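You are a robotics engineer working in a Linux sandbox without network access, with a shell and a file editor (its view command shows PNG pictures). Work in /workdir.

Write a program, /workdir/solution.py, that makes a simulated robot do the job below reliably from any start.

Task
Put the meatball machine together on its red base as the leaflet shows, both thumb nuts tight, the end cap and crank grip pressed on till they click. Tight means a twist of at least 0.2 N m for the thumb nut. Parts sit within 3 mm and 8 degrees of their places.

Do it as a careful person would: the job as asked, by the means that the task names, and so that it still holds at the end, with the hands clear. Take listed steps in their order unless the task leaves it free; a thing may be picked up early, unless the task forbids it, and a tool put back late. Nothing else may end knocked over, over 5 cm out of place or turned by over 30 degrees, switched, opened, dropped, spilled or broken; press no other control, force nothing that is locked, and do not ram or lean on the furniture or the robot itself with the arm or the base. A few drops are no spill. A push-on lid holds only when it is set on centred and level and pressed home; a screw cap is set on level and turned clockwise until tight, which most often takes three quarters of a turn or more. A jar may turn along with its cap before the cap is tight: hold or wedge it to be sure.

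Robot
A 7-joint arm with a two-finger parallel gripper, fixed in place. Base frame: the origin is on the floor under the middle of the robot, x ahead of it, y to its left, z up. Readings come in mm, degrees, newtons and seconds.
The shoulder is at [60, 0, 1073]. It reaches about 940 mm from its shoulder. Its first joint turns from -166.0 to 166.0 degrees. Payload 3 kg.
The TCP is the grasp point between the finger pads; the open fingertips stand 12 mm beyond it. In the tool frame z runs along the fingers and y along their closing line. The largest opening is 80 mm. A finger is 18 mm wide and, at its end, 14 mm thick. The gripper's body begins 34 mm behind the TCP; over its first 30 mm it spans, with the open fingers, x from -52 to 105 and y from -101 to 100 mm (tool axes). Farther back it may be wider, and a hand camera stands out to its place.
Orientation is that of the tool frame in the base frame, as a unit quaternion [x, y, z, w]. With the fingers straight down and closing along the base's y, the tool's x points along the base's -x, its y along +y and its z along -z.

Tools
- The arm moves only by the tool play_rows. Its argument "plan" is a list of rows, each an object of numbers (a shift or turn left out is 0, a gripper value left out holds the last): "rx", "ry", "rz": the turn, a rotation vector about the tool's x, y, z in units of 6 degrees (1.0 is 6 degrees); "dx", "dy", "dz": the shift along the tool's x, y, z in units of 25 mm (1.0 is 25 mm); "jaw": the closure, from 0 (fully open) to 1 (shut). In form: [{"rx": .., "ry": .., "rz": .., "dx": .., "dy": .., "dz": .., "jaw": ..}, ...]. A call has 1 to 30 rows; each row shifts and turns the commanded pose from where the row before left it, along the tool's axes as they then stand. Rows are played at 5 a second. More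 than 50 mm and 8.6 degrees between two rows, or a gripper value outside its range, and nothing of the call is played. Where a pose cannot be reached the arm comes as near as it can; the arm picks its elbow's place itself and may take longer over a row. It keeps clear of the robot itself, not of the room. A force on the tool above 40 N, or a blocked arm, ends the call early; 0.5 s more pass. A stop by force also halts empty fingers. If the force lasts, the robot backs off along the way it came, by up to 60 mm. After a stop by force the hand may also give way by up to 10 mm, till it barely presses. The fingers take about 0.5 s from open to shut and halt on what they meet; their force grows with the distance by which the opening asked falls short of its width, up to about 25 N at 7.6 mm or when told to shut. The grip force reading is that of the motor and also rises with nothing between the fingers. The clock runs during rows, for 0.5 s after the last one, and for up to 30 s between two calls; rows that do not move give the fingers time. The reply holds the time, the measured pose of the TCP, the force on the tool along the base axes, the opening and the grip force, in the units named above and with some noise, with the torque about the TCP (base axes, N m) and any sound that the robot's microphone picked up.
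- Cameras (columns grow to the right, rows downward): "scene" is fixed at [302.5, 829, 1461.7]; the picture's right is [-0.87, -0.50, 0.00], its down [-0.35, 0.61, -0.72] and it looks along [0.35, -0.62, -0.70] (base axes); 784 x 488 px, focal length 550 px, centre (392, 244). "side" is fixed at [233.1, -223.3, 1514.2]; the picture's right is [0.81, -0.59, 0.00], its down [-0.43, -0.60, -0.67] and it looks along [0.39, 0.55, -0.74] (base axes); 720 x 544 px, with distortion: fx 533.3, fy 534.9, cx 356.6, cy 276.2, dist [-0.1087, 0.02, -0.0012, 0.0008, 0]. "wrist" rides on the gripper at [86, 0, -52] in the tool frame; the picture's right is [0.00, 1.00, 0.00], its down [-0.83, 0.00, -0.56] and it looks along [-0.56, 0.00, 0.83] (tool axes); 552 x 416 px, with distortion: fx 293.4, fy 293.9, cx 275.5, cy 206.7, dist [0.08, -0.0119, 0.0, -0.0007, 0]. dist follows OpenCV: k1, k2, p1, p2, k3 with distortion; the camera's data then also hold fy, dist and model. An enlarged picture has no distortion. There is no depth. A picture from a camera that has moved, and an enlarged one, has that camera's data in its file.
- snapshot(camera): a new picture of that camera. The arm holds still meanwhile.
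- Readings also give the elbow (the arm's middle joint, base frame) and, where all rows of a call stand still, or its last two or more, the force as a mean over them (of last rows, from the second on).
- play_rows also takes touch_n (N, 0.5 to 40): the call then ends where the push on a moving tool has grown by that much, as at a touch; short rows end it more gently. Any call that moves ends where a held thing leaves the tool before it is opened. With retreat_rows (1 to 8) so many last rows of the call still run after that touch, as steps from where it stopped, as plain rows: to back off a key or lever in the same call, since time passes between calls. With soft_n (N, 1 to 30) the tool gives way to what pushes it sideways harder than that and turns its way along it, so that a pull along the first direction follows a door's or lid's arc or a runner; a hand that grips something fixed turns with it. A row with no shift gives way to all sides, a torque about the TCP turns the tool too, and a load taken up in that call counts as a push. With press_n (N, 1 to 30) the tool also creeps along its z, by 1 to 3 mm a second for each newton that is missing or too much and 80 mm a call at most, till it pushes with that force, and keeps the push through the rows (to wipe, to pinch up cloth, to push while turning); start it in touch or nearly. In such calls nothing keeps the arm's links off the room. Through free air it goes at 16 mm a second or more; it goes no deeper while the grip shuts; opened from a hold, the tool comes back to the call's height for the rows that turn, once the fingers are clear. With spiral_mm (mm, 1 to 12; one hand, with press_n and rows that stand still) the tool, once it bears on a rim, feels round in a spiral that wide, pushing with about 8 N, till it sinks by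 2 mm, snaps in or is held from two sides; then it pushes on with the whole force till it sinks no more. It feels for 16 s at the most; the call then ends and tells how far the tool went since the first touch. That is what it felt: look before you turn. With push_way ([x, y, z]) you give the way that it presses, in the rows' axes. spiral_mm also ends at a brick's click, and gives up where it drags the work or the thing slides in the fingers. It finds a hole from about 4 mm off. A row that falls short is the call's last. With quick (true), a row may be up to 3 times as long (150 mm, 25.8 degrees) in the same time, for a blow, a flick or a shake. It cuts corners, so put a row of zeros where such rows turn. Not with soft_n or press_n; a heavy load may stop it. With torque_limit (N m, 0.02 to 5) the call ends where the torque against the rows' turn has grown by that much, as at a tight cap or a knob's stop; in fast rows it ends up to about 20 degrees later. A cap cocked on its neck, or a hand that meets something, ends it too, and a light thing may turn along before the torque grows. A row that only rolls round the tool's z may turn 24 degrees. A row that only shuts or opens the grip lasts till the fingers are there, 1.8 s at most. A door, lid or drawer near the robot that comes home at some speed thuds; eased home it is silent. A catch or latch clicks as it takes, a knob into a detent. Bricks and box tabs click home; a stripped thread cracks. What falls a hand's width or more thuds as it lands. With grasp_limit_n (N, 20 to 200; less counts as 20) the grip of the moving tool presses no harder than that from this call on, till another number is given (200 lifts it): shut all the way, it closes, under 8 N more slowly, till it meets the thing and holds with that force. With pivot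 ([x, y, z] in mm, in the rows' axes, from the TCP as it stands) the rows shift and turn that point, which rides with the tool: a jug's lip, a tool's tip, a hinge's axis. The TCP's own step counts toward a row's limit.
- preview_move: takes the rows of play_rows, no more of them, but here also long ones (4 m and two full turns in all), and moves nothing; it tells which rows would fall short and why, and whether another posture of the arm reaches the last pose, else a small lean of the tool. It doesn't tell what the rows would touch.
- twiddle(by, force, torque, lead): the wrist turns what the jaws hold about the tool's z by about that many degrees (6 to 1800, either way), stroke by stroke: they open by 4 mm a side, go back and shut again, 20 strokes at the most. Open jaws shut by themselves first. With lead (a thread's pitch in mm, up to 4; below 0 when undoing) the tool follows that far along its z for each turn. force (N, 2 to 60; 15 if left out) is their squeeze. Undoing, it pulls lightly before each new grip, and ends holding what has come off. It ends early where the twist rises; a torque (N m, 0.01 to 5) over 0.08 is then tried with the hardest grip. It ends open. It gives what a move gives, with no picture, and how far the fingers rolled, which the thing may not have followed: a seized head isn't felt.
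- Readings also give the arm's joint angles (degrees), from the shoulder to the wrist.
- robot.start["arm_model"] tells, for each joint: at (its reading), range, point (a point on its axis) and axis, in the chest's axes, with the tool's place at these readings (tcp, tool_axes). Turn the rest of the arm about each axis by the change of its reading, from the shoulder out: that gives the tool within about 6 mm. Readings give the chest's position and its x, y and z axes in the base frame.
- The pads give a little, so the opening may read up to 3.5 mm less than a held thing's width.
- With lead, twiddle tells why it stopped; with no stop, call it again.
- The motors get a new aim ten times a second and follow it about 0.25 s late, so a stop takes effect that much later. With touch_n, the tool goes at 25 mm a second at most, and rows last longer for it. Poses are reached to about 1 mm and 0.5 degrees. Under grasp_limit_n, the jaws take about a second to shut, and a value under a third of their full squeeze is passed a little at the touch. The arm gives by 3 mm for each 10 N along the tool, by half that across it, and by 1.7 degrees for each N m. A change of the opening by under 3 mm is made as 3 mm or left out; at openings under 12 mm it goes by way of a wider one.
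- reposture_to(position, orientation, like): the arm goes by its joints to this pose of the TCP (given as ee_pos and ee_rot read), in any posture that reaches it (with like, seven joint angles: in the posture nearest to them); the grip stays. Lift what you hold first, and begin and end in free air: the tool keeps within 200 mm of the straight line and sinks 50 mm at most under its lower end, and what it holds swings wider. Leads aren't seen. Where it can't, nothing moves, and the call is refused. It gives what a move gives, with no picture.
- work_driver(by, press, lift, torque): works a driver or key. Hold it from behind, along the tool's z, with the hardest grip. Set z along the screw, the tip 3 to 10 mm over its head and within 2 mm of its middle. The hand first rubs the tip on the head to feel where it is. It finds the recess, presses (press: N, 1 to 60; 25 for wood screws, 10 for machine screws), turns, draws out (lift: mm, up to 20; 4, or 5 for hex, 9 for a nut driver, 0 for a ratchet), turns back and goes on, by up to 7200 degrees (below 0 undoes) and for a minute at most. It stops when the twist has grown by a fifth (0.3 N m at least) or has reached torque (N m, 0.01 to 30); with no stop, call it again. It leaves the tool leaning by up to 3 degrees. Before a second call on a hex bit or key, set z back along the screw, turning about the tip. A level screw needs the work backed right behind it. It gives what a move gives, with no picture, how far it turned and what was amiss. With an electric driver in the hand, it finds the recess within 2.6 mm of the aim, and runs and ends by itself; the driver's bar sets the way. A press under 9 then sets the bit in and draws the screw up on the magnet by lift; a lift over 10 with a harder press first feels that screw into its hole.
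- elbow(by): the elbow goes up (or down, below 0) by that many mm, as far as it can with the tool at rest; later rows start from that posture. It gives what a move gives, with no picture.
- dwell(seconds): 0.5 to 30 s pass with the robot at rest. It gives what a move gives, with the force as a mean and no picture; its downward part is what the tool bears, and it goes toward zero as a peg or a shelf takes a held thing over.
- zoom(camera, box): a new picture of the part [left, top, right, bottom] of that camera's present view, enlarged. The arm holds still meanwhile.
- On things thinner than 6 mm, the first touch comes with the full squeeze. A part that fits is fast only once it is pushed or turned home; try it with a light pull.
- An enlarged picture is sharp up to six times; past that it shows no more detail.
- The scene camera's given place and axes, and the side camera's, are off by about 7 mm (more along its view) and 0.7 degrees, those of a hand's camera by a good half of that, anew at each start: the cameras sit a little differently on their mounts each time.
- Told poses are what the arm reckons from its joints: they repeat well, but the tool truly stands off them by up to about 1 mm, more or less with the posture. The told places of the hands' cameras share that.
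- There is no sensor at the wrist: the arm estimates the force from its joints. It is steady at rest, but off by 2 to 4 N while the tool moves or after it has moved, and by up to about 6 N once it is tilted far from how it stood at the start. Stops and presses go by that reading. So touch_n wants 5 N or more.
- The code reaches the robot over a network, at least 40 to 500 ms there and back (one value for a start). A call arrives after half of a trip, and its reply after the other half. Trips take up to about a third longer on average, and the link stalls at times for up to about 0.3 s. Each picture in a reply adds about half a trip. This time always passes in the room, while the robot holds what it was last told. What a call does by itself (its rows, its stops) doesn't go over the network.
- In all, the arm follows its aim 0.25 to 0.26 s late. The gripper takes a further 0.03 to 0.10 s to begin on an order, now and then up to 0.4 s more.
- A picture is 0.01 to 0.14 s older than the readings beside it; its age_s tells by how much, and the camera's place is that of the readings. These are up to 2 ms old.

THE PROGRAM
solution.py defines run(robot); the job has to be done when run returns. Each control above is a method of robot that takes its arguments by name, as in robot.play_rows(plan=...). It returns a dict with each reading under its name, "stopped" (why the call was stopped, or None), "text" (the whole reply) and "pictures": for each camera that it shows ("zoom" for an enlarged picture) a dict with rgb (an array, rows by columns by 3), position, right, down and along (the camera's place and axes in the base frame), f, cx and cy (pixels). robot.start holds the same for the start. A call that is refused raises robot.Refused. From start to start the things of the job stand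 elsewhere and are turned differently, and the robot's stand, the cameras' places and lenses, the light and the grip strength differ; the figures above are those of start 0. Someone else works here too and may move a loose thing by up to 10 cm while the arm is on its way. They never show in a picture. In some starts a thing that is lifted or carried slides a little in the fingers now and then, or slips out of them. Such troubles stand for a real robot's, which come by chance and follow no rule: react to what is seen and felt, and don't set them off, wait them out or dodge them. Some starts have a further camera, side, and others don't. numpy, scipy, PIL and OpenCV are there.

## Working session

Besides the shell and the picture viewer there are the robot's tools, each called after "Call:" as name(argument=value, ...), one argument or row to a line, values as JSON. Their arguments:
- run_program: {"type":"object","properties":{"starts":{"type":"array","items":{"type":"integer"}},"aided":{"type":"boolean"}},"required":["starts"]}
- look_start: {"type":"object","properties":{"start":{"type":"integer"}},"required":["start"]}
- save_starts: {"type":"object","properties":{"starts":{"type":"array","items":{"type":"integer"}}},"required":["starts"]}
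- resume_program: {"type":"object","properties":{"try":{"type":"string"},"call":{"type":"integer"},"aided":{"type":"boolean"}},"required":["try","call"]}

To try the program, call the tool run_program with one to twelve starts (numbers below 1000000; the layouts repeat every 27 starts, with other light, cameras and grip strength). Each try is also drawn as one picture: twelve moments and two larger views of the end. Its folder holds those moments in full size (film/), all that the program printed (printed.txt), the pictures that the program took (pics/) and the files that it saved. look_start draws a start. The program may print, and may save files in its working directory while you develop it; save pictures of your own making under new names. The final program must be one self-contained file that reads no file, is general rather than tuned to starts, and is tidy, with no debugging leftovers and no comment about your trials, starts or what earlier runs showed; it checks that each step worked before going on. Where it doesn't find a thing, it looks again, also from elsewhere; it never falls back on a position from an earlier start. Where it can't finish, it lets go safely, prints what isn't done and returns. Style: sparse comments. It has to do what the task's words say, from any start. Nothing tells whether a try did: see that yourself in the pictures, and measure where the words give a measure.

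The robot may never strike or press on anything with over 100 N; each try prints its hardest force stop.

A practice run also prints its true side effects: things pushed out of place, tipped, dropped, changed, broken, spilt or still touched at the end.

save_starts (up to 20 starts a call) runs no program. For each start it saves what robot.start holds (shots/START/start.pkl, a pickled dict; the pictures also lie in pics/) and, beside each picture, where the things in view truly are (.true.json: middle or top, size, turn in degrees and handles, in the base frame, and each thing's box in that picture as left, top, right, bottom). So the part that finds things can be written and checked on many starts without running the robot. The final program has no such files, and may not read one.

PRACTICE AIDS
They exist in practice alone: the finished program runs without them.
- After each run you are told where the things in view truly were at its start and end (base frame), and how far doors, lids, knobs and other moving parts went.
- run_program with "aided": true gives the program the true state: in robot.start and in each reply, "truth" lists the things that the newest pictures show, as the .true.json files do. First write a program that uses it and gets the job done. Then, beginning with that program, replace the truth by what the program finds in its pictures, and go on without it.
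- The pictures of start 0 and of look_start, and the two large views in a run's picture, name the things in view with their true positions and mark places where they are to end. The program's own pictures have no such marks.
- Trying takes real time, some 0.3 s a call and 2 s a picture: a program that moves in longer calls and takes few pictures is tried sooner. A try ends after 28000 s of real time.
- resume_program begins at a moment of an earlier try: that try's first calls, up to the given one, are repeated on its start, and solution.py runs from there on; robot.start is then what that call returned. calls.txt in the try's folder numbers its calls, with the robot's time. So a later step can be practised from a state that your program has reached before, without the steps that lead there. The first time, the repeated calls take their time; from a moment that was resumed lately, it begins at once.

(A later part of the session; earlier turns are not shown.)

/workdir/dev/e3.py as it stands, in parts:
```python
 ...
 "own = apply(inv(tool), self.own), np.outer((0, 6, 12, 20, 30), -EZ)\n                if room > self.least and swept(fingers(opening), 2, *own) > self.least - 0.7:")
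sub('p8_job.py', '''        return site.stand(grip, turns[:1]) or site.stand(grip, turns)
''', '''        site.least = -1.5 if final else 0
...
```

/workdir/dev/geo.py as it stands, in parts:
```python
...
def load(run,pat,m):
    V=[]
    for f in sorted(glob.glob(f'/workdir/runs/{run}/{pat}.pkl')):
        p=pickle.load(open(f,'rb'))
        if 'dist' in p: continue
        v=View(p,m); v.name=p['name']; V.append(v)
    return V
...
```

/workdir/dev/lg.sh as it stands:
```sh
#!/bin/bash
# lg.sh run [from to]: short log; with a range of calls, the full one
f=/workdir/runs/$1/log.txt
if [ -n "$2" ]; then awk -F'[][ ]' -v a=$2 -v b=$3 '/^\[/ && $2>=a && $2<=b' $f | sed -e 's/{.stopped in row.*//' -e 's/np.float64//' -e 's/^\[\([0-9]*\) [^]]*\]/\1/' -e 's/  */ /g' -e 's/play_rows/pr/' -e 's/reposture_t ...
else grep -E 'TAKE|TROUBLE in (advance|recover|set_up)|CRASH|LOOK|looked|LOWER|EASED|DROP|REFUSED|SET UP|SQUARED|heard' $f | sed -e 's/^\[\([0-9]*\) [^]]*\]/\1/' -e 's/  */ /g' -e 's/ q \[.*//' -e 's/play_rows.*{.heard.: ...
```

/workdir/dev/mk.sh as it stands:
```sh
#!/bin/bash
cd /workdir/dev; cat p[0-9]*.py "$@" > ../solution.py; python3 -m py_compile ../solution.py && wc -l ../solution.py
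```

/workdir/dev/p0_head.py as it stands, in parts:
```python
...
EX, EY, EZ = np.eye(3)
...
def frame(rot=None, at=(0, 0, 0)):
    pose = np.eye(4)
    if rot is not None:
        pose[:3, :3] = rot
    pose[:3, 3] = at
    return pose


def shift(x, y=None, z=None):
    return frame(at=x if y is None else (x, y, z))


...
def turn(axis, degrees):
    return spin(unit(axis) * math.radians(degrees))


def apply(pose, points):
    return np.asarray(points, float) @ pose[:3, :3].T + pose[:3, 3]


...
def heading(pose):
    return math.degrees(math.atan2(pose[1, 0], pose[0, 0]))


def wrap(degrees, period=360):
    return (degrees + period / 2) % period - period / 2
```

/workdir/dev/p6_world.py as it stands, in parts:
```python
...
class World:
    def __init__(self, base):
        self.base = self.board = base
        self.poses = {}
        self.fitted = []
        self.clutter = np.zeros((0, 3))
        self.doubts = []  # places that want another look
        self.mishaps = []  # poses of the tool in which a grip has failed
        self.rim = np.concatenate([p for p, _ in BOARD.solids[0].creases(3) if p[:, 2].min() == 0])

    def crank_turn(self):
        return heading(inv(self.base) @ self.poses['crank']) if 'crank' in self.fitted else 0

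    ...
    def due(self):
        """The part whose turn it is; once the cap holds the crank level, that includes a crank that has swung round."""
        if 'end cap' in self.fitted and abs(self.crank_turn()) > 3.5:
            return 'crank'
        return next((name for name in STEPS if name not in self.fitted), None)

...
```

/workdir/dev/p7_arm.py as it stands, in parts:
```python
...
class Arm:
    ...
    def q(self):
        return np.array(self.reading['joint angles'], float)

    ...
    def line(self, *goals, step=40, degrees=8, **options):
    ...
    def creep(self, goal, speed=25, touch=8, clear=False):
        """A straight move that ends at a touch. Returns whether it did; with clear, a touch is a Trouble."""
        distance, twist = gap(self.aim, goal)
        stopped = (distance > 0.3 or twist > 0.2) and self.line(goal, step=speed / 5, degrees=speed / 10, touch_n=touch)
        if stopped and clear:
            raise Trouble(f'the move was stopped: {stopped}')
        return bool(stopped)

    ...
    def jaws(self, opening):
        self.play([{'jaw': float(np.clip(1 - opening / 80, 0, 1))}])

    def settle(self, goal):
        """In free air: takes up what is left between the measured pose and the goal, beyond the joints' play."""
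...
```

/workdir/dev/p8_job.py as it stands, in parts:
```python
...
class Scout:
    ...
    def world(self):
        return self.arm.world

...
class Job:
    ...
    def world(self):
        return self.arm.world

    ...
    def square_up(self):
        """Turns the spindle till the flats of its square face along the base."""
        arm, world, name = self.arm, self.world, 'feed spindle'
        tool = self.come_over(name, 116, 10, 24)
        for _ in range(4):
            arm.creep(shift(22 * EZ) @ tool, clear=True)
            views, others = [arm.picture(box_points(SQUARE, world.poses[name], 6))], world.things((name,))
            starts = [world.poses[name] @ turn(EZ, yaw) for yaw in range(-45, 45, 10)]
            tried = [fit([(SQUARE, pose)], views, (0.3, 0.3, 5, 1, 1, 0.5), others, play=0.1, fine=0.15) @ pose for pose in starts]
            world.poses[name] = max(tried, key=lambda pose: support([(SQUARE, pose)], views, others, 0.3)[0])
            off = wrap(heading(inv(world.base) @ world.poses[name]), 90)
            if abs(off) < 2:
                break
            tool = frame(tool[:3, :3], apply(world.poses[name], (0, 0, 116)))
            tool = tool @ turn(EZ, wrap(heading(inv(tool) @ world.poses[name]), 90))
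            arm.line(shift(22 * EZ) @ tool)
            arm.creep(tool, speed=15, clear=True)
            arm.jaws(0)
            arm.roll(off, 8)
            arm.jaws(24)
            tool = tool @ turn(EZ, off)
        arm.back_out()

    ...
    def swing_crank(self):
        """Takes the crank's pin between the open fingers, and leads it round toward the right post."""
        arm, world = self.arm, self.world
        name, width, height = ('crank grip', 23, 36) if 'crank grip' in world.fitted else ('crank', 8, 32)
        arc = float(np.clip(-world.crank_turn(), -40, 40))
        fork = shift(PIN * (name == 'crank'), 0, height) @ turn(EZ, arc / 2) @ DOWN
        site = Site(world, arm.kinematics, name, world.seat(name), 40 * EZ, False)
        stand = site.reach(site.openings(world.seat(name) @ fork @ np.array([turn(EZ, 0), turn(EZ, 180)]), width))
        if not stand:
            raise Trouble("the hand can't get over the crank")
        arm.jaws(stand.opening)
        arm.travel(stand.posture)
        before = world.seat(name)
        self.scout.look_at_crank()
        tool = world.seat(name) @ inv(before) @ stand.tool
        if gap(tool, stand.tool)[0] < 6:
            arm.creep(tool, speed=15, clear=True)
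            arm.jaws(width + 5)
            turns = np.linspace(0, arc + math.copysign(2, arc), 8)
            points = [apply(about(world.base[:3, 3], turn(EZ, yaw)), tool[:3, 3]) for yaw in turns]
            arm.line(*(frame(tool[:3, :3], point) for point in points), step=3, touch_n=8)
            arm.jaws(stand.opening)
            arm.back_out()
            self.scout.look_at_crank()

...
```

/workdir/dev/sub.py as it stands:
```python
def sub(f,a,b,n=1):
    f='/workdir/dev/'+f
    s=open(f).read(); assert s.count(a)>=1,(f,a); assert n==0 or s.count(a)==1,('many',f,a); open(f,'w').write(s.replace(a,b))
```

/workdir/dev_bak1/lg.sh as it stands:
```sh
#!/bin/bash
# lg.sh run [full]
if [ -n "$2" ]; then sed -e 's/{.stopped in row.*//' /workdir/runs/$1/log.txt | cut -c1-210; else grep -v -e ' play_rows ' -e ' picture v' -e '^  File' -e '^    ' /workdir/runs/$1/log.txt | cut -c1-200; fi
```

```bash
cd /workdir; for s in 31 33 34 35; do dev/lg.sh 021_start$s | grep -v -E "^[0-9]+ L-?[01]\.|snap" | grep -v -E "TAKE.*final cost [0-4]"; echo; done; cd dev; cat > t.py <<'EOF'
import pickle,glob,numpy as np
for run in sorted(glob.glob('/workdir/runs/02*')):
    last={}; o=''
    for f in sorted(glob.glob(run+'/v*.pkl')):
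        m=pickle.load(open(f,'rb')); by=np.degrees(np.arctan2(m['base'][1,0],m['base'][0,0]))
        for k in ('die plate','feed spindle','crank'):
            if k in m['fitted'] and k in m['truth']:
                y=(m['truth'][k][0]['yaw']-by+180)%360-180
                if abs(y-last.get(k,999))>1.4: o+=' %s[%d]%.0f'%(k[0],len(m['fitted']),y); last[k]=y
    print(run[-7:],o)
EOF
python3 t.py
```

```text
53 SET UP [724.7 259.6 750.4] -90.06709931322256 missing []
53 TAKE catch cup aside cost 6.8 w 55.5 open 70 tau 20 (-74.0 103.9 -1.0 | -0.1 -0.1 yaw 89)
192 TAKE feed spindle final cost 5.9 w 12.0 open 26 tau 50 (-322.4 -105.5 40.0 | 3.2 -69.4 yaw 137)
203 REFUSED reposture_to was refused: it found no way there; nothing moved
228 REFUSED reposture_to was refused: it found no way there; nothing moved
228 REFUSED reposture_to was refused: it found no way there; nothing moved
230 REFUSED reposture_to was refused: it found no way there; nothing moved
289 L2.3
290 EASED (-1.0 1.4 167.8 | -0.1 -0.2 yaw 45)
313 L-2.0
469 SQUARED (-0.7 0.7 93.7 | -0.3 0.5 yaw 88)

53 SET UP [399.3 484.5 750.4] -44.94112355450824 missing []
171 TAKE feed spindle aside cost 4.9 w 12.0 open 26 tau 110 (-310.4 85.9 30.6 | -62.9 18.3 yaw -103)
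191 TAKE feed spindle final cost 9.6 w 12.0 open 26 tau 80 (-183.9 -40.9 24.5 | 30.6 -57.1 yaw 27)
214 EASED (-0.6 2.8 95.1 | -0.1 -0.3 yaw -165)
229 REFUSED reposture_to was refused: it found no way there; nothing moved
290 L5.4
291 EASED (-1.0 1.4 169.0 | -0.1 -0.1 yaw 75)
302 NOT TAKEN
302 LOOK NEAR [ 269. -194.9 -1.8] missing ['thumb nut 1']
322 looked [('thumb nut 1', '(320.4 -165.4 -0.8 | -0.1 0.0 yaw 45) err [ 0. -0.4 -0.1] tilt 0')] missing []
419 L-2.6
512 SQUARED (-0.1 1.9 93.7 | -0.1 -0.3 yaw 180)
512 TAKE crank final cost 5.4 w 15.0 open 29 tau 30 (182.9 73.7 -1.1 | -0.1 0.0 yaw 149)
535 L2.4
536 EASED (0.0 1.9 195.6 | -0.2 0.0 yaw -0)

53 SET UP [330.7 626.8 750.8] -45.04026578012115 missing []
53 TAKE crank aside cost 9.5 w 7.8 open 22 tau 0 (31.8 89.2 -1.0 | 0.0 0.0 yaw 163)
192 TAKE feed spindle aside cost 10.1 w 12.0 open 17 tau 120 (-270.9 -25.1 26.4 | 20.9 66.0 yaw 163)
203 TROUBLE in advance the feed spindle can't be set down as it is held
214 TAKE feed spindle final cost 7.4 w 12.0 open 26 tau 80 (-165.6 -62.4 26.8 | 35.1 -52.4 yaw 40)
311 L4.9
312 EASED (-0.5 0.8 168.2 | 0.1 -0.3 yaw -90)
421 L4.4
423 EASED (-63.6 -1.3 182.8 | 0.4 0.1 yaw -86)
498 SQUARED (-2.0 1.3 93.5 | 0.7 -0.1 yaw -178)
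530 TROUBLE in advance the fingers didn't get the end cap
533 LOOK NEAR [ 299.8 -185.7 -1.3] missing []
553 looked [] missing []
606 L-2.0

53 SET UP [398.9 484.3 749.9] -45.01913322532331 missing []
172 TAKE feed spindle final cost 6.3 w 12.0 open 26 tau 70 (-250.5 -78.3 17.1 | -45.9 44.1 yaw 46)
208 REFUSED reposture_to was refused: it found no way there; nothing moved
270 L3.2
271 EASED (-0.3 1.2 167.7 | 0.0 -0.3 yaw -180)
293 L5.5
295 EASED (67.2 1.7 179.6 | 0.6 0.0 yaw -109)
443 SQUARED (-1.7 0.3 93.7 | 1.0 0.5 yaw -1)
502 TAKE crank grip aside cost 6.1 w 42.0 open 56 tau 90 (142.5 162.2 -1.1 | -74.6 15.1 yaw 166)

start29  d[4]177 f[6]-48 f[11]-89 c[12]-0
start30  d[4]173 f[6]59 f[11]90 c[12]0 f[13]88 f[13]91
start31  d[4]179 f[6]59 f[11]90 c[12]-2 d[13]-180 c[13]-1 d[13]180 c[14]-3
start33  d[4]-92 f[6]-164 f[11]-180 f[12]180 c[12]-0 f[13]-178 c[13]2
start34  d[4]1 f[6]149 f[11]179 c[12]-0 f[13]-180
start35  d[4]86 f[6]-0 c[12]-0
```

```bash
cd /workdir; dev/lg.sh 021_start34 519 533 | grep -v -e ' rp ' ; dev/lg.sh 021_start34 553 566 | grep -v -e ' rp '; dev/lg.sh 021_start34 200 214 | grep -v -e ' rp '
```

```text
519 pr 1 {} (6.4 -0.3 209.1 | -0.4 -0.0 yaw 0) F [0.6 0.3 1.7] Tz -0.08 w 36.0 
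520 pr 8 {touch_n: 8} (6.3 -0.5 245.9 | -0.4 -0.0 yaw 0) F [-0.6 0.8 -2. ] Tz -0.03 w 36.0 
521 picture v102 f 305
521 sight True 0.58/2001 moved [ 0.4 -0.2 -0. ] total [ 1.4 1.8 -0. ] 0.3
521 INSPECT crank up 0.9 q 65 62 (0.1 0.6 194.2 | 1.3 0.1 yaw -0) err [1.2 1.4 2.4] tilt 4 [([354.0, 605.0, 959.0], -45.0)]
521 ADVANCE crank grip force 0.1
521 ADVANCE end cap grip force 0.1
521 TAKE end cap final cost 1.9 w 18.0 open 32 tau 0 (299.8 -185.7 -1.3 | 0.0 -0.0 yaw 45) q [ 39. 9. -0. 146. -0. 25. -66.]
522 pr 1 {} (5.9 -0.5 245.7 | -0.4 -0.0 yaw -0) F [-0.5 0.8 -1.8] Tz -0.03 w 32.1 
525 picture v103 f 1333
525 resting 37 34 34 34 32 30 48 31 33 45 72 72 (299.8 -185.6 -0.7 | 0.0 -0.0 yaw 45) err [0.7 1.2 0.2] tilt 0
526 pr 12 {touch_n: 8} (299.5 -185.9 44.9 | 0.1 0.1 yaw -30) F [-0.2 2.5 0.6] Tz 0.05 w 32.1 
527 picture v104 f 943
527 resting 73 73 71 (299.7 -185.7 -0.8 | 0.0 -0.0 yaw 45) err [0.6 1. 0.1] tilt 0
528 pr 1 {touch_n: 8} (299.5 -185.7 41.7 | 0.1 0.1 yaw -30) F [0.9 1.1 0.7] Tz 0.05 w 32.1 
529 pr 9 {touch_n: 8} (299.5 -185.6 16.9 | 0.1 0.1 yaw -30) F [0.2 0.5 0.9] Tz 0.01 w 32.1 
530 pr 1 {} (299.5 -185.8 17.0 | 0.1 0.1 yaw -30) F [0. 0.5 0.9] Tz 0.02 w 0.0 
530 TROUBLE in grasp the fingers didnt get the end cap
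530 TROUBLE in take the fingers didnt get the end cap
530 TROUBLE in advance the fingers didnt get the end cap
530 RECOVER
531 dwell 0 {seconds: 0.5} (299.5 -185.8 17.0 | 0.1 0.1 yaw -30) F [0.2 0.6 0.9] Tz 0.01 w 0.0 
532 pr 1 {} (299.5 -185.8 17.0 | 0.1 0.1 yaw -30) F [0. 0.6 0.8] Tz 0.02 w 9.9 
533 pr 17 {touch_n: 25} (299.7 -186.3 102.3 | 0.1 0.1 yaw -30) F [ 0.8 0.8 -2.5] Tz -0.12 w 9.9 
533 ADVANCE end cap grip force 0.1
533 LOOK NEAR [ 299.8 -185.7 -1.3] missing []
553 picture v108 f 703
553 looked [] missing []
553 TAKE end cap final cost 1.8 w 18.0 open 32 tau 0 (275.3 -108.1 -1.0 | 0.0 -0.0 yaw 45) q [ 42. 18. -0. 132. -0. 31. 42.]
554 pr 1 {} (255.8 -131.3 293.4 | 21.2 -18.6 yaw -33) F [ 0.9 -0.4 0.5] Tz -0.1 w 32.1 
556 picture v109 f 1533
556 resting 34 29 31 30 44 34 28 31 46 58 69 69 (275.2 -108.4 -0.5 | 0.0 -0.0 yaw 45) err [0.5 1.2 0.4] tilt 0
557 pr 12 {touch_n: 8} (275.0 -108.2 46.1 | 0.1 -0.1 yaw -135) F [-0.2 0.8 0.7] Tz -0.15 w 32.1 
558 picture v110 f 1065
558 resting 71 71 71 (275.3 -108.5 -0.5 | 0.0 -0.0 yaw 45) err [0.5 1. 0.4] tilt 0
559 pr 1 {touch_n: 8} (274.9 -108.3 41.6 | 0.1 -0.1 yaw -135) F [-0.1 0.8 1.3] Tz -0.03 w 32.1 
560 pr 8 {touch_n: 8} (274.9 -108.2 17.4 | -0.0 -0.1 yaw -135) F [0. 2.2 1.4] Tz -0.02 w 32.1 
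561 pr 1 {} (275.0 -108.1 17.5 | 0.1 -0.1 yaw -135) F [0.1 2.1 1.4] Tz -0.02 w 16.9 
562 pr 11 {touch_n: 15} (274.7 -107.8 68.7 | 0.1 -0.1 yaw -135) F [ 0.3 0.6 -2.5] Tz -0.05 w 16.9 
562 grasped w 16.9 force 35.9
563 picture v111 f 720
563 hold q 75 75 moved [-0.4 0.9 0.5] rot [-0.3 0.1 0. ] (274.3 -106.9 50.3 | 0.2 -0.1 yaw 45) err [1. 1.3 0.2] tilt 0
566 brought, open 32 (0.3 1.2 259.7 | -0.0 0.3 yaw -0) q [ 66. 27. 1. 90. -1. 63. -68.]
200 pr 9 {touch_n: 8} (-245.8 36.5 19.2 | -1.6 20.7 yaw 63) F [1. 0.6 0. ] Tz 0.02 w 17.6 
201 pr 1 {} (-246.0 36.2 18.7 | -1.9 20.6 yaw 63) F [ 0.9 0.7 -0.4] Tz 0.0 w 11.2 
202 pr 10 {touch_n: 15} (-245.3 36.4 67.5 | -1.9 20.6 yaw 63) F [ 1. 0.1 -3.2] Tz -0.13 w 11.2 
202 grasped w 11.2 force 34.6
203 picture v049 f 376
203 hold q 47 49 moved [-0. -0.3 -0.1] rot [ 0.1 0.3 -0.2] (-270.8 -25.1 75.1 | 20.9 65.9 yaw 163) err [ 1. 2.7 -0.3] tilt 101
203 TROUBLE in bring the feed spindle cant be set down as it is held
203 TROUBLE in advance the feed spindle cant be set down as it is held
203 RECOVER
204 dwell 0 {seconds: 0.5} (-245.4 36.5 67.5 | -1.9 20.6 yaw 63) F [ 0.9 0.3 -2.9] Tz -0.14 w 11.2 
205 picture v050 f 325
205 hold q 49 50 moved [ 0.1 -0.3 -0.6] rot [-0.1 -1. 0.5] (-271.3 -24.7 76.8 | 21.1 65.2 yaw 163) err [0.7 2.8 0.3] tilt 101
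208 brought, open 21 (-127.9 -117.4 81.2 | 22.3 -8.1 yaw -61) q [ 85. 46. -1. 84. -12. 72. 14.]
209 picture v051 f 376
209 hold q 45 47 moved [-1. -0.8 -0.2] rot [-0.2 0.4 0.4] (-165.5 -61.0 88.8 | 35.2 -52.6 yaw 39) err [1.2 0.6 0.9] tilt 100
210 pr 11 {touch_n: 8} (-127.2 -118.6 29.5 | 22.4 -8.2 yaw -61) F [0.1 0.6 1.2] Tz -0.06 w 11.1 
211 pr 5 {touch_n: 8} (-127.0 -119.4 19.5 | 22.4 -8.2 yaw -61) F [0.6 0.6 0.3] Tz -0.05 w 11.1 
212 pr 1 {} (-127.6 -118.3 20.2 | 22.1 -7.8 yaw -61) F [0.9 1. 2.6] Tz -0.02 w 21.1 
213 pr 13 {touch_n: 8} (-127.9 -118.8 81.9 | 22.2 -7.8 yaw -61) F [-0.2 0.8 -1.7] Tz -0.07 w 21.1 
214 picture v052 f 328
214 resting 23 30 19 24 50 43 35 37 35 41 47 58 (-165.6 -62.4 26.8 | 35.1 -52.4 yaw 40) err [ 0.3 1.5 -0.1] tilt 101
214 ADVANCE feed spindle grip force 0.0
214 TAKE feed spindle final cost 7.4 w 12.0 open 26 tau 80 (-165.6 -62.4 26.8 | 35.1 -52.4 yaw 40) q [ 73. 26. 8. 129. 3. 3. -5.]
```

```bash
cd /workdir/dev; cat > e5.py <<'EOF'
from sub import sub
sub('p6_world.py', '''        self.rim = np''', '''        self.leeway = 2  # degrees by which the crank may stand off
        self.rim = np''')
sub('p6_world.py', "abs(self.crank_turn()) > 3.5:", "abs(self.crank_turn()) > self.leeway:")
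sub('p8_job.py', '''        arc = float(np.clip(-world.crank_turn(), -40, 40))
''', '''        arc = float(np.clip(-world.crank_turn(), -40, 40))
        world.leeway += 0.5 * (abs(arc) < 8)
''')
sub('p8_job.py', '''        """Turns the spindle till the flats of its square face along the base."""''', '''        """Turns the spindle till it stands as in the leaflet, with the flats of its square along the base."""''')
sub('p8_job.py', '''            off = wrap(heading(inv(world.base) @ world.poses[name]), 90)
            if abs(off) < 2:
                break
            tool = frame(tool[:3, :3], apply(world.poses[name], (0, 0, 116)))
            tool = tool @ turn(EZ, wrap(heading(inv(tool) @ world.poses[name]), 90))
            arm.line(shift(22 * EZ) @ tool)
            arm.creep(tool, speed=15, clear=True)
            arm.jaws(0)
            arm.roll(off, 8)
            arm.jaws(24)
            tool = tool @ turn(EZ, off)
''', '''            off = heading(inv(world.base) @ world.poses[name])
            if abs(off) < 2:
                break
            roll = np.mean(self.ROLL) - off / 2 - arm.q[6]
            arm.roll(roll + wrap(heading(inv(arm.aim) @ world.poses[name]) - roll, 90))
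            tool = frame(arm.aim[:3, :3], apply(world.poses[name], (0, 0, 116)))
            arm.settle(shift(22 * EZ) @ tool)
            arm.creep(tool, speed=15, clear=True)
            arm.jaws(0)
            arm.roll(off, 8)
            arm.jaws(24)
            tool = tool @ turn(EZ, off)
            world.poses[name] = world.poses[name] @ turn(EZ, -off)
''')
EOF
python3 e5.py; ./mk.sh d_log.py; cd ..; dev/lg.sh 021_start34 484 499 | grep -v -e ' sight'; python3 - <<'EOF'
import pickle
S=pickle.load(open('/workdir/runs/020_start29/state0053.pkl','rb')); print(S['start']['arm_model']['range'])
EOF
```

```text
2394 ../solution.py
484 pr 1 {} (-66.3 -0.6 236.2 | -0.0 0.4 yaw 97) F [ 0.2 1.7 -2. ] Tz -0.09 w 23.7 
485 rp (-66.5 -0.8 295.9 | -0.1 0.4 yaw 97) F [ 0. 1.4 -0.9] Tz -0.09 w 23.7 {dq: (0.3), q: array([ 38., 40., 48., 78., -30., 75., -146.])}
486 rp (-0.2 1.3 379.2 | -0.1 -0.2 yaw -150) F [-0.7 2.2 -1. ] Tz 0.05 w 23.7 {dq: (2.9), q: array([64., 24., 3., 76., -1., 79., 81.])}
487 rp (0.4 1.4 249.9 | -0.1 -0.2 yaw -150) F [-1. 0.6 1. ] Tz 0.02 w 23.7 {dq: (0.7), q: array([66., 28., 1., 90., -0., 62., 81.])}
488 picture v094 f 315
488 INSPECT feed spindle up 0.0 q 45 46 (-0.7 0.5 93.3 | 0.7 -0.1 yaw 150) err [ 0.6 1.9 -0.3] tilt 0 [([332.0, 627.0, 904.0], 105.0)]
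489 pr 4 {touch_n: 8} (1.0 0.3 231.6 | -0.1 -0.2 yaw -150) F [0.4 0.7 1.3] Tz 0.01 w 23.7 
490 picture v095 f 1101
491 pr 4 {} (0.4 0.2 231.7 | -0.0 -0.2 yaw -124) F [0.2 1.6 0.4] Tz -0.06 w 23.7 
492 pr 8 {touch_n: 8} (0.0 0.9 210.0 | -0.0 -0.2 yaw -124) F [-0.4 1.4 1.8] Tz -0.05 w 23.7 
493 pr 1 {} (0.0 0.9 210.1 | -0.0 -0.2 yaw -124) F [0.3 1.6 2. ] Tz -0.03 w 6.9 
494 pr 5 {} (-0.2 0.9 210.0 | -0.1 -0.2 yaw -90) F [-1.7 3.5 0.5] Tz 0.09 w 6.9 
495 pr 1 {} (0.2 0.9 209.9 | 0.0 -0.2 yaw -90) F [0.5 1.1 0.5] Tz -0.11 w 23.9 
496 pr 5 {touch_n: 8} (0.4 0.7 231.6 | 0.0 -0.2 yaw -90) F [-0.2 0.9 -2.5] Tz -0.26 w 23.9 
497 picture v096 f 1086
498 pr 4 {touch_n: 15} (0.5 0.5 249.8 | -0.0 -0.0 yaw -90) F [ 1.6 1.1 -1.7] Tz -0.12 w 23.9 
498 SQUARED (-2.0 1.3 93.5 | 0.7 -0.1 yaw -178)
498 TAKE crank final cost 3.1 w 21.6 open 36 tau 0 (291.3 16.6 -1.9 | 0.0 0.0 yaw -95) q [ 41. 34. -0. 104. -0. 42. 1.]
499 pr 1 {} (0.5 0.5 249.6 | 0.0 -0.2 yaw -90) F [ 1.5 1. -1.5] Tz -0.11 w 35.8 
[[-164.0, 164.0], [-99.0, 99.0], [-164.0, 164.0], [6.0, 174.0], [-164.0, 164.0], [-33.0, 179.0], [-209.0, 119.0]]
```

Call:
run_program(
  starts=[37,38,39,40],
  aided=true,
)

```text
start 37: the program ran to its end; ended at 1070 s after 613 calls; force stops 0; side effects: none; picture: runs/022_start37/film.png
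truly, at the start (base frame, mm): catch cup middle [230.0, 590.0, 767.0], turned -26.0 degrees; carrier plate middle [324.0, 479.0, 766.0], turned -45.0 degrees; nozzle middle [134.0, 615.0, 768.0], turned -45.0 degrees; die plate middle [49.0, 634.0, 759.0], turned -69.0 degrees; barrel middle [255.0, 803.0, 776.0], turned 152.0 degrees; feed spindle middle [203.0, 776.0, 765.0], turned -54.0 degrees; hopper middle [315.0, 711.0, 765.0], turned -45.0 degrees; bridge bar middle [277.0, 433.0, 766.0], turned -45.0 degrees; bearing bush middle [634.0, 479.0, 762.0], turned 19.0 degrees; crank middle [413.0, 362.0, 767.0], turned 165.0 degrees; thumb nut middle [470.0, 218.0, 757.0], turned 157.0 degrees; thumb nut middle [585.0, 516.0, 757.0], turned 81.0 degrees; end cap middle [509.0, 240.0, 758.0], turned -45.0 degrees; crank grip middle [456.0, 284.0, 761.0], turned 20.0 degrees
truly, at the end (base frame, mm): catch cup middle [399.0, 555.0, 783.0], turned -148.0 degrees; carrier plate middle [400.0, 555.0, 826.0], turned -44.0 degrees; nozzle middle [400.0, 555.0, 830.0], turned -178.0 degrees; die plate middle [399.0, 554.0, 844.0], turned 41.0 degrees; barrel middle [399.0, 554.0, 865.0], turned 3.0 degrees; feed spindle middle [400.0, 555.0, 904.0], turned -44.0 degrees; hopper middle [400.0, 554.0, 898.0], turned 109.0 degrees; bridge bar middle [400.0, 555.0, 922.0], turned 136.0 degrees; bearing bush middle [400.0, 555.0, 931.0], turned 32.0 degrees; crank middle [424.0, 532.0, 959.0], turned -45.0 degrees; thumb nut middle [352.0, 600.0, 933.0], turned 165.0 degrees; thumb nut middle [447.0, 509.0, 933.0], turned -74.0 degrees; end cap middle [401.0, 554.0, 963.0], turned -15.0 degrees; crank grip middle [447.0, 508.0, 971.0], turned -80.0 degrees; machine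 base middle [399.0, 555.0, 844.0], turned -44.0 degrees; blue work board middle [375.0, 530.0, 760.0], turned -45.0 degrees
The machine is put together.
fitted 14 robot 1070 s, real 3473 s

start 38: the program ran to its end; ended at 937 s after 544 calls; force stops 0; side effects: none; picture: runs/022_start38/film.png
truly, at the start (base frame, mm): catch cup middle [204.0, 778.0, 767.0], turned 167.0 degrees; carrier plate middle [395.0, 479.0, 766.0], turned -45.0 degrees; nozzle middle [264.0, 540.0, 766.0], turned -58.0 degrees; die plate middle [127.0, 595.0, 754.0], turned -8.0 degrees; barrel middle [303.0, 787.0, 776.0], turned -138.0 degrees; feed spindle middle [156.0, 783.0, 767.0], turned -11.0 degrees; hopper middle [336.0, 646.0, 765.0], turned 126.0 degrees; bridge bar middle [348.0, 433.0, 766.0], turned -45.0 degrees; bearing bush middle [616.0, 535.0, 762.0], turned -109.0 degrees; crank middle [548.0, 629.0, 767.0], turned -41.0 degrees; thumb nut middle [670.0, 491.0, 757.0], turned -96.0 degrees; thumb nut middle [665.0, 400.0, 757.0], turned 122.0 degrees; end cap middle [580.0, 240.0, 758.0], turned -45.0 degrees; crank grip middle [713.0, 444.0, 761.0], turned 105.0 degrees
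truly, at the end (base frame, mm): catch cup middle [470.0, 554.0, 783.0], turned -8.0 degrees; carrier plate middle [470.0, 555.0, 826.0], turned -45.0 degrees; nozzle middle [470.0, 555.0, 830.0], turned 31.0 degrees; die plate middle [469.0, 556.0, 844.0], turned -40.0 degrees; barrel middle [471.0, 555.0, 865.0], turned -78.0 degrees; feed spindle middle [506.0, 340.0, 768.0], turned 119.0 degrees; hopper middle [470.0, 555.0, 898.0], turned -71.0 degrees; bridge bar middle [470.0, 555.0, 922.0], turned 135.0 degrees; bearing bush middle [471.0, 555.0, 931.0], turned 35.0 degrees; crank middle [598.0, 326.0, 767.0], turned -148.0 degrees; thumb nut middle [423.0, 601.0, 933.0], turned 72.0 degrees; thumb nut middle [517.0, 508.0, 933.0], turned 40.0 degrees; end cap middle [580.0, 240.0, 758.0], turned -45.0 degrees; crank grip middle [713.0, 443.0, 761.0], turned 105.0 degrees; machine base middle [470.0, 555.0, 844.0], turned -45.0 degrees; blue work board middle [445.0, 530.0, 760.0], turned -45.0 degrees
crank: the feed spindle isn't seen in its place
crank: 'feed spindle'
crank: 'feed spindle'
crank: 'feed spindle'
crank: 'feed spindle'
crank: 'feed spindle'
crank: 'feed spindle'
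crank: 'feed spindle'
crank: 'feed spindle'
crank: 'feed spindle'
crank: 'feed spindle'
crank: 'feed spindle'
crank: 'feed spindle'
crank: 'feed spindle'
Stopped: the crank couldn't be fitted.
Not fitted: crank, end cap, crank grip.
fitted 11 robot 936 s, real 3003 s

start 39: the program ran to its end; ended at 1128 s after 705 calls; force stops 0; side effects: none; picture: runs/022_start39/film.png
truly, at the start (base frame, mm): catch cup middle [631.0, 406.0, 767.0], turned 2.0 degrees; carrier plate middle [568.0, 60.0, 766.0], turned -90.0 degrees; nozzle middle [530.0, 290.0, 768.0], turned -90.0 degrees; die plate middle [552.0, 370.0, 765.0], turned 98.0 degrees; barrel middle [650.0, 239.0, 776.0], turned -133.0 degrees; feed spindle middle [661.0, 183.0, 765.0], turned -41.0 degrees; hopper middle [761.0, 325.0, 765.0], turned -72.0 degrees; bridge bar middle [502.0, 60.0, 766.0], turned -90.0 degrees; bearing bush middle [772.0, -128.0, 762.0], turned 24.0 degrees; crank middle [679.0, -97.0, 767.0], turned 0.0 degrees; thumb nut middle [560.0, -95.0, 757.0], turned 83.0 degrees; thumb nut middle [533.0, -51.0, 757.0], turned -80.0 degrees; end cap middle [530.0, -240.0, 758.0], turned -90.0 degrees; crank grip middle [594.0, -230.0, 761.0], turned -85.0 degrees; machine base middle [675.0, 60.0, 844.0], turned -90.0 degrees; blue work board middle [640.0, 60.0, 760.0], turned -90.0 degrees
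truly, at the end (base frame, mm): catch cup middle [676.0, 60.0, 783.0], turned -105.0 degrees; carrier plate middle [675.0, 59.0, 826.0], turned -90.0 degrees; nozzle middle [676.0, 60.0, 830.0], turned 121.0 degrees; die plate middle [675.0, 60.0, 844.0], turned 94.0 degrees; barrel middle [676.0, 59.0, 865.0], turned 49.0 degrees; feed spindle middle [676.0, 60.0, 904.0], turned -90.0 degrees; hopper middle [676.0, 58.0, 898.0], turned 85.0 degrees; bridge bar middle [676.0, 59.0, 922.0], turned 90.0 degrees; bearing bush middle [677.0, 59.0, 932.0], turned 158.0 degrees; crank middle [677.0, 28.0, 959.0], turned -90.0 degrees; thumb nut middle [676.0, -6.0, 933.0], turned 156.0 degrees; thumb nut middle [675.0, 126.0, 933.0], turned 177.0 degrees; end cap middle [677.0, 59.0, 963.0], turned 44.0 degrees; crank grip middle [677.0, -6.0, 971.0], turned 147.0 degrees; machine base middle [676.0, 60.0, 844.0], turned -90.0 degrees; blue work board middle [640.0, 60.0, 760.0], turned -90.0 degrees
crank: the crank slipped out of the fingers
The machine is put together.
fitted 14 robot 1128 s, real 3822 s

start 40: the program ran to its end; ended at 1321 s after 673 calls; force stops 0; side effects: none; picture: runs/022_start40/film.png
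truly, at the start (base frame, mm): catch cup middle [156.0, 523.0, 767.0], turned -45.0 degrees; carrier plate middle [289.0, 444.0, 766.0], turned -45.0 degrees; nozzle middle [99.0, 580.0, 768.0], turned -45.0 degrees; die plate middle [315.0, 729.0, 759.0], turned 3.0 degrees; barrel middle [194.0, 735.0, 776.0], turned -13.0 degrees; feed spindle middle [185.0, 467.0, 772.0], turned -73.0 degrees; hopper middle [227.0, 606.0, 765.0], turned -33.0 degrees; bridge bar middle [242.0, 397.0, 766.0], turned -45.0 degrees; bearing bush middle [472.0, 574.0, 762.0], turned 62.0 degrees; crank middle [536.0, 331.0, 767.0], turned -107.0 degrees; thumb nut middle [391.0, 368.0, 757.0], turned -68.0 degrees; thumb nut middle [452.0, 400.0, 757.0], turned -35.0 degrees; end cap middle [479.0, 225.0, 758.0], turned -111.0 degrees; crank grip middle [539.0, 540.0, 757.0], turned 107.0 degrees; machine base middle [364.0, 520.0, 844.0], turned -45.0 degrees; blue work board middle [339.0, 495.0, 760.0], turned -45.0 degrees
truly, at the end (base frame, mm): catch cup middle [364.0, 520.0, 783.0], turned -141.0 degrees; carrier plate middle [364.0, 519.0, 826.0], turned -45.0 degrees; nozzle middle [364.0, 520.0, 830.0], turned -90.0 degrees; die plate middle [363.0, 519.0, 844.0], turned -42.0 degrees; barrel middle [364.0, 520.0, 865.0], turned -93.0 degrees; feed spindle middle [364.0, 520.0, 904.0], turned -46.0 degrees; hopper middle [364.0, 520.0, 898.0], turned 162.0 degrees; bridge bar middle [364.0, 520.0, 922.0], turned 135.0 degrees; bearing bush middle [364.0, 521.0, 931.0], turned -135.0 degrees; crank middle [388.0, 498.0, 959.0], turned -44.0 degrees; thumb nut middle [317.0, 566.0, 933.0], turned -103.0 degrees; thumb nut middle [411.0, 473.0, 933.0], turned -75.0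 degrees; end cap middle [365.0, 520.0, 963.0], turned -65.0 degrees; crank grip middle [412.0, 475.0, 971.0], turned 33.0 degrees; machine base middle [364.0, 520.0, 844.0], turned -45.0 degrees; blue work board middle [339.0, 495.0, 760.0], turned -45.0 degrees
feed spindle: reposture_to was refused: it found no way there; nothing moved
feed spindle: reposture_to was refused: it found no way there; nothing moved
crank: the hand can't get over the crank
The machine is put together.
fitted 14 robot 1321 s, real 3959 s
```

```bash
cd /workdir; dev/lg.sh 022_start38 | grep -v -E "^[0-9]+ L-?[01]\.|snap" | head -40; echo; dev/lg.sh 022_start40 | grep -v -E "^[0-9]+ L-?[01]\.|snap" | grep -v -E "TAKE.*final cost [0-4]"; echo;  dev/lg.sh 022_start39 | grep -v -E "^[0-9]+ L-?[01]\.|snap" | grep -v -E "TAKE.*final cost [0-4]"; echo;  dev/lg.sh 022_start37 | grep -v -E "^[0-9]+ L-?[01]\.|snap" | grep -v -E "TAKE.*final cost [0-4]"
```

```text
53 SET UP [470.3 554.4 750.2] -44.96742430733308 missing []
53 TAKE crank aside cost 8.7 w 7.8 open 22 tau 0 (-28.6 105.1 -0.9 | 0.0 0.0 yaw 4)
73 TAKE catch cup final cost 0.7 w 55.5 open 70 tau 0 (-345.9 -31.1 -0.5 | 0.0 0.0 yaw 85)
98 TAKE carrier plate final cost 2.3 w 8.5 open 16 tau 0 (0.1 -106.5 12.2 | 0.0 0.0 yaw -180)
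121 TAKE nozzle final cost 1.4 w 56.0 open 70 tau 0 (-134.5 -157.2 0.6 | 0.1 0.0 yaw 45)
129 NOT TAKEN
129 LOOK NEAR [-135.2 -157.6 0.7] missing ['nozzle']
149 looked [('nozzle', '(-128.6 -118.7 0.1 | 0.0 0.0 yaw 45) err [ 0.2 -0.9 0.4] tilt 0')] missing []
149 TAKE nozzle final cost 1.4 w 56.0 open 70 tau 0 (-128.6 -118.7 0.1 | 0.0 0.0 yaw 45)
172 TAKE die plate final cost 4.2 w 16.0 open 30 tau 0 (-271.5 -212.6 -6.2 | -0.3 -14.3 yaw -51)
195 TAKE barrel final cost 0.9 w 47.8 open 62 tau 10 (-281.8 46.4 -0.2 | 0.1 -1.2 yaw 45)
218 TAKE feed spindle aside cost 3.3 w 12.0 open 26 tau 100 (-345.5 -106.7 18.3 | -38.9 51.0 yaw 34)
239 LOOK NEAR [177.2 -72.1 28.2] missing ['feed spindle']
259 looked [('feed spindle', '(5.2 -2.2 93.5 | -4.1 2.2 yaw 0) err [-176. 127. 136.] tilt 90')] missing []
259 TAKE hopper final cost 4.2 w 4.0 open 18 tau 40 (-159.2 -31.3 0.2 | -0.1 -0.3 yaw 45)
271 REFUSED reposture_to was refused: it found no way there; nothing moved
283 TAKE bridge bar final cost 2.5 w 28.0 open 42 tau 10 (-0.4 -173.0 10.4 | 0.3 -0.5 yaw 0)
310 TAKE bearing bush final cost 2.5 w 24.0 open 38 tau 30 (118.1 87.9 -1.0 | 0.5 -0.6 yaw 44)
322 REFUSED reposture_to was refused: it found no way there; nothing moved
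322 REFUSED reposture_to was refused: it found no way there; nothing moved
335 L2.4
336 EASED (-0.2 0.7 167.3 | -0.1 -0.3 yaw -165)
339 TAKE thumb nut 1 final cost 1.3 w 24.6 open 39 tau 0 (246.3 28.7 -1.5 | 1.9 1.3 yaw 45)
358 L-2.2
418 TAKE thumb nut 2 final cost 5.4 w 24.6 open 39 tau 0 (185.2 96.9 -0.6 | 1.0 1.7 yaw 45)
439 L-2.1
505 TROUBLE in advance the feed spindle isn't seen in its place
506 LOOK NEAR [ 0. 0. 93.3] missing ['feed spindle']
526 CRASH Traceback (most recent call last):
527 CRASH Traceback (most recent call last):
529 CRASH Traceback (most recent call last):
530 CRASH Traceback (most recent call last):
531 CRASH Traceback (most recent call last):
532 CRASH Traceback (most recent call last):
533 CRASH Traceback (most recent call last):
534 CRASH Traceback (most recent call last):
535 CRASH Traceback (most recent call last):
536 CRASH Traceback (most recent call last):
537 CRASH Traceback (most recent call last):
538 CRASH Traceback (most recent call last):

53 SET UP [364.8 520.4 749.9] -45.01602047325305 missing []
78 TAKE feed spindle aside cost 5.1 w 12.0 open 26 tau 70 (-120.3 -214.3 15.3 | 31.6 57.6 yaw -28)
99 LOOK NEAR [323.7 128.3 28.9] missing ['feed spindle']
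120 looked [('feed spindle', '(314.2 129.3 27.5 | -10.0 -74.1 yaw 138) err [ 0.2 1.1 -0.4] tilt 102')] missing []
213 TAKE feed spindle final cost 8.9 w 12.0 open 26 tau 60 (314.3 129.1 27.1 | -10.0 -74.1 yaw 138)
227 REFUSED reposture_to was refused: it found no way there; nothing moved
228 REFUSED reposture_to was refused: it found no way there; nothing moved
228 REFUSED reposture_to was refused: it found no way there; nothing moved
228 TROUBLE in advance reposture_to was refused: it found no way there; nothing moved
239 TAKE feed spindle final cost 9.1 w 12.0 open 26 tau 60 (338.3 122.8 27.9 | -24.9 -61.8 yaw 124)
254 REFUSED reposture_to was refused: it found no way there; nothing moved
255 REFUSED reposture_to was refused: it found no way there; nothing moved
256 REFUSED reposture_to was refused: it found no way there; nothing moved
256 TROUBLE in advance reposture_to was refused: it found no way there; nothing moved
267 TAKE feed spindle final cost 8.3 w 12.0 open 20 tau 50 (337.7 122.6 28.0 | -24.0 -62.8 yaw 127)
363 L2.6
364 EASED (-0.9 0.4 167.9 | 0.0 -0.5 yaw -150)
468 L5.0
470 EASED (-64.0 -0.4 179.8 | -0.3 0.3 yaw 18)
571 SQUARED (-0.3 2.8 93.6 | -0.1 -0.5 yaw -0)
627 TAKE crank grip final cost 5.3 w 20.0 open 34 tau 70 (102.8 159.3 -3.1 | 13.2 -64.4 yaw -67)
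648 L-2.7
651 TROUBLE in advance the hand can't get over the crank

53 SET UP [676.4 60.2 750.7] -89.92376439237927 missing []
173 TAKE feed spindle aside cost 11.4 w 39.2 open 53 tau 120 (-146.9 39.7 27.2 | 23.8 -63.1 yaw 52)
193 TAKE feed spindle final cost 8.0 w 12.0 open 26 tau 80 (-165.3 -33.8 27.6 | 19.2 -67.0 yaw 39)
217 L2.0
218 EASED (-0.6 2.4 95.2 | -0.1 -0.4 yaw 105)
228 NOT TAKEN
228 LOOK NEAR [-265.7 85.5 -0.4] missing ['hopper']
249 looked [('hopper', '(-298.1 -3.8 0.7 | -0.0 0.0 yaw -30) err [0.6 1.3 1.4] tilt 0')] missing []
261 REFUSED reposture_to was refused: it found no way there; nothing moved
432 L5.1
434 EASED (-66.9 -2.4 183.4 | 0.2 -0.1 yaw 3)
529 SQUARED (0.3 1.9 93.5 | -0.5 -0.5 yaw 0)
529 TAKE crank final cost 6.0 w 21.6 open 36 tau 30 (156.0 -29.9 0.1 | -0.0 0.0 yaw 90)
540 play_rows DROP stopped in row 6: the held thing left the tool; the commanded pose is now the measured one (157.1 -37.4 46.3 | 0.2 30.1 yaw 90)
540 TROUBLE in advance the crank slipped out of the fingers
543 LOOK NEAR [157.2 -29.4 28.8] missing ['crank']
564 looked [('crank', '(158.0 -29.9 0.2 | -0.0 -0.0 yaw 90) err [-0.2 1. 0.1] tilt 0')] missing []
598 SQUARED (-0.5 -0.1 93.8 | -0.4 0.3 yaw -0)
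598 TAKE crank final cost 5.8 w 7.8 open 22 tau 0 (157.1 -30.0 0.0 | -0.0 -0.0 yaw 90)
665 TAKE crank grip final cost 5.2 w 22.4 open 36 tau 40 (285.7 -66.6 8.5 | 0.5 -88.3 yaw -93)

53 SET UP [400.4 555.6 750.6] -44.96688299729647 missing []
60 NOT TAKEN
60 LOOK NEAR [-145. -95.4 -0.4] missing ['catch cup']
80 looked [('catch cup', '(-143.7 -35.7 0.4 | -0.1 0.1 yaw 45) err [0.5 0.4 0.9] tilt 0')] missing []
103 L3.7
104 EASED (-0.2 0.2 14.7 | -0.1 0.1 yaw -75)
198 TAKE feed spindle aside cost 3.2 w 12.0 open 26 tau 110 (-275.7 -37.9 26.9 | -19.4 67.0 yaw -9)
218 TAKE feed spindle final cost 8.0 w 12.0 open 26 tau 80 (286.1 7.1 27.5 | -13.5 -71.7 yaw 137)
254 REFUSED reposture_to was refused: it found no way there; nothing moved
315 L5.1
316 EASED (-0.5 0.9 168.0 | 0.2 -0.2 yaw 60)
319 TAKE thumb nut 1 final cost 5.5 w 24.6 open 39 tau 0 (159.5 102.6 -1.5 | -0.1 0.1 yaw 45)
340 L3.1
342 EASED (66.6 -1.7 178.9 | 0.4 -0.2 yaw 105)
418 L-2.4
518 SQUARED (-0.4 -0.6 93.6 | -0.2 0.6 yaw 0)
```

```bash
cd /workdir/dev; wc -l p*.py; ls /workdir; ls /workdir/* | head -60
```

```text
    83 p0_head.py
   195 p1_solids.py
   137 p2_parts.py
   107 p3_view.py
    33 p4a_base.py
    99 p4b_fit.py
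   222 p4c_search.py
    99 p5_kin.py
   172 p6_world.py
   233 p6b_plan.py
   259 p7_arm.py
   622 p8_job.py
  2261 total
__pycache__
dev
dev_bak1
pics
runs
shots
solution.py
start0
t1.py
t2.py
/workdir/solution.py
/workdir/t1.py
/workdir/t2.py

/workdir/__pycache__:
solution.cpython-313.pyc

/workdir/dev:
d_exp.py
d_leaf.py
d_log.py
d_survey.py
e1.py
e2.py
e3.py
e4.py
e5.py
geo.py
lg.sh
lib.py
mk.sh
mont.py
ortho.py
p0_head.py
p1_solids.py
p2_parts.py
p3_view.py
p4a_base.py
p4b_fit.py
p4c_search.py
p5_kin.py
p6_world.py
p6b_plan.py
p7_arm.py
p8_job.py
shapes0.py
sub.py
t.py
t_cal.py
t_det.py
t_or.py
t_plan.py
t_tr.py
t_true.py
xlib.py

/workdir/dev_bak1:
d_exp.py
d_leaf.py
d_log.py
d_survey.py
geo.py
lg.sh
lib.py
mk.sh
mont.py
ortho.py
p0_head.py
p1_solids.py
```

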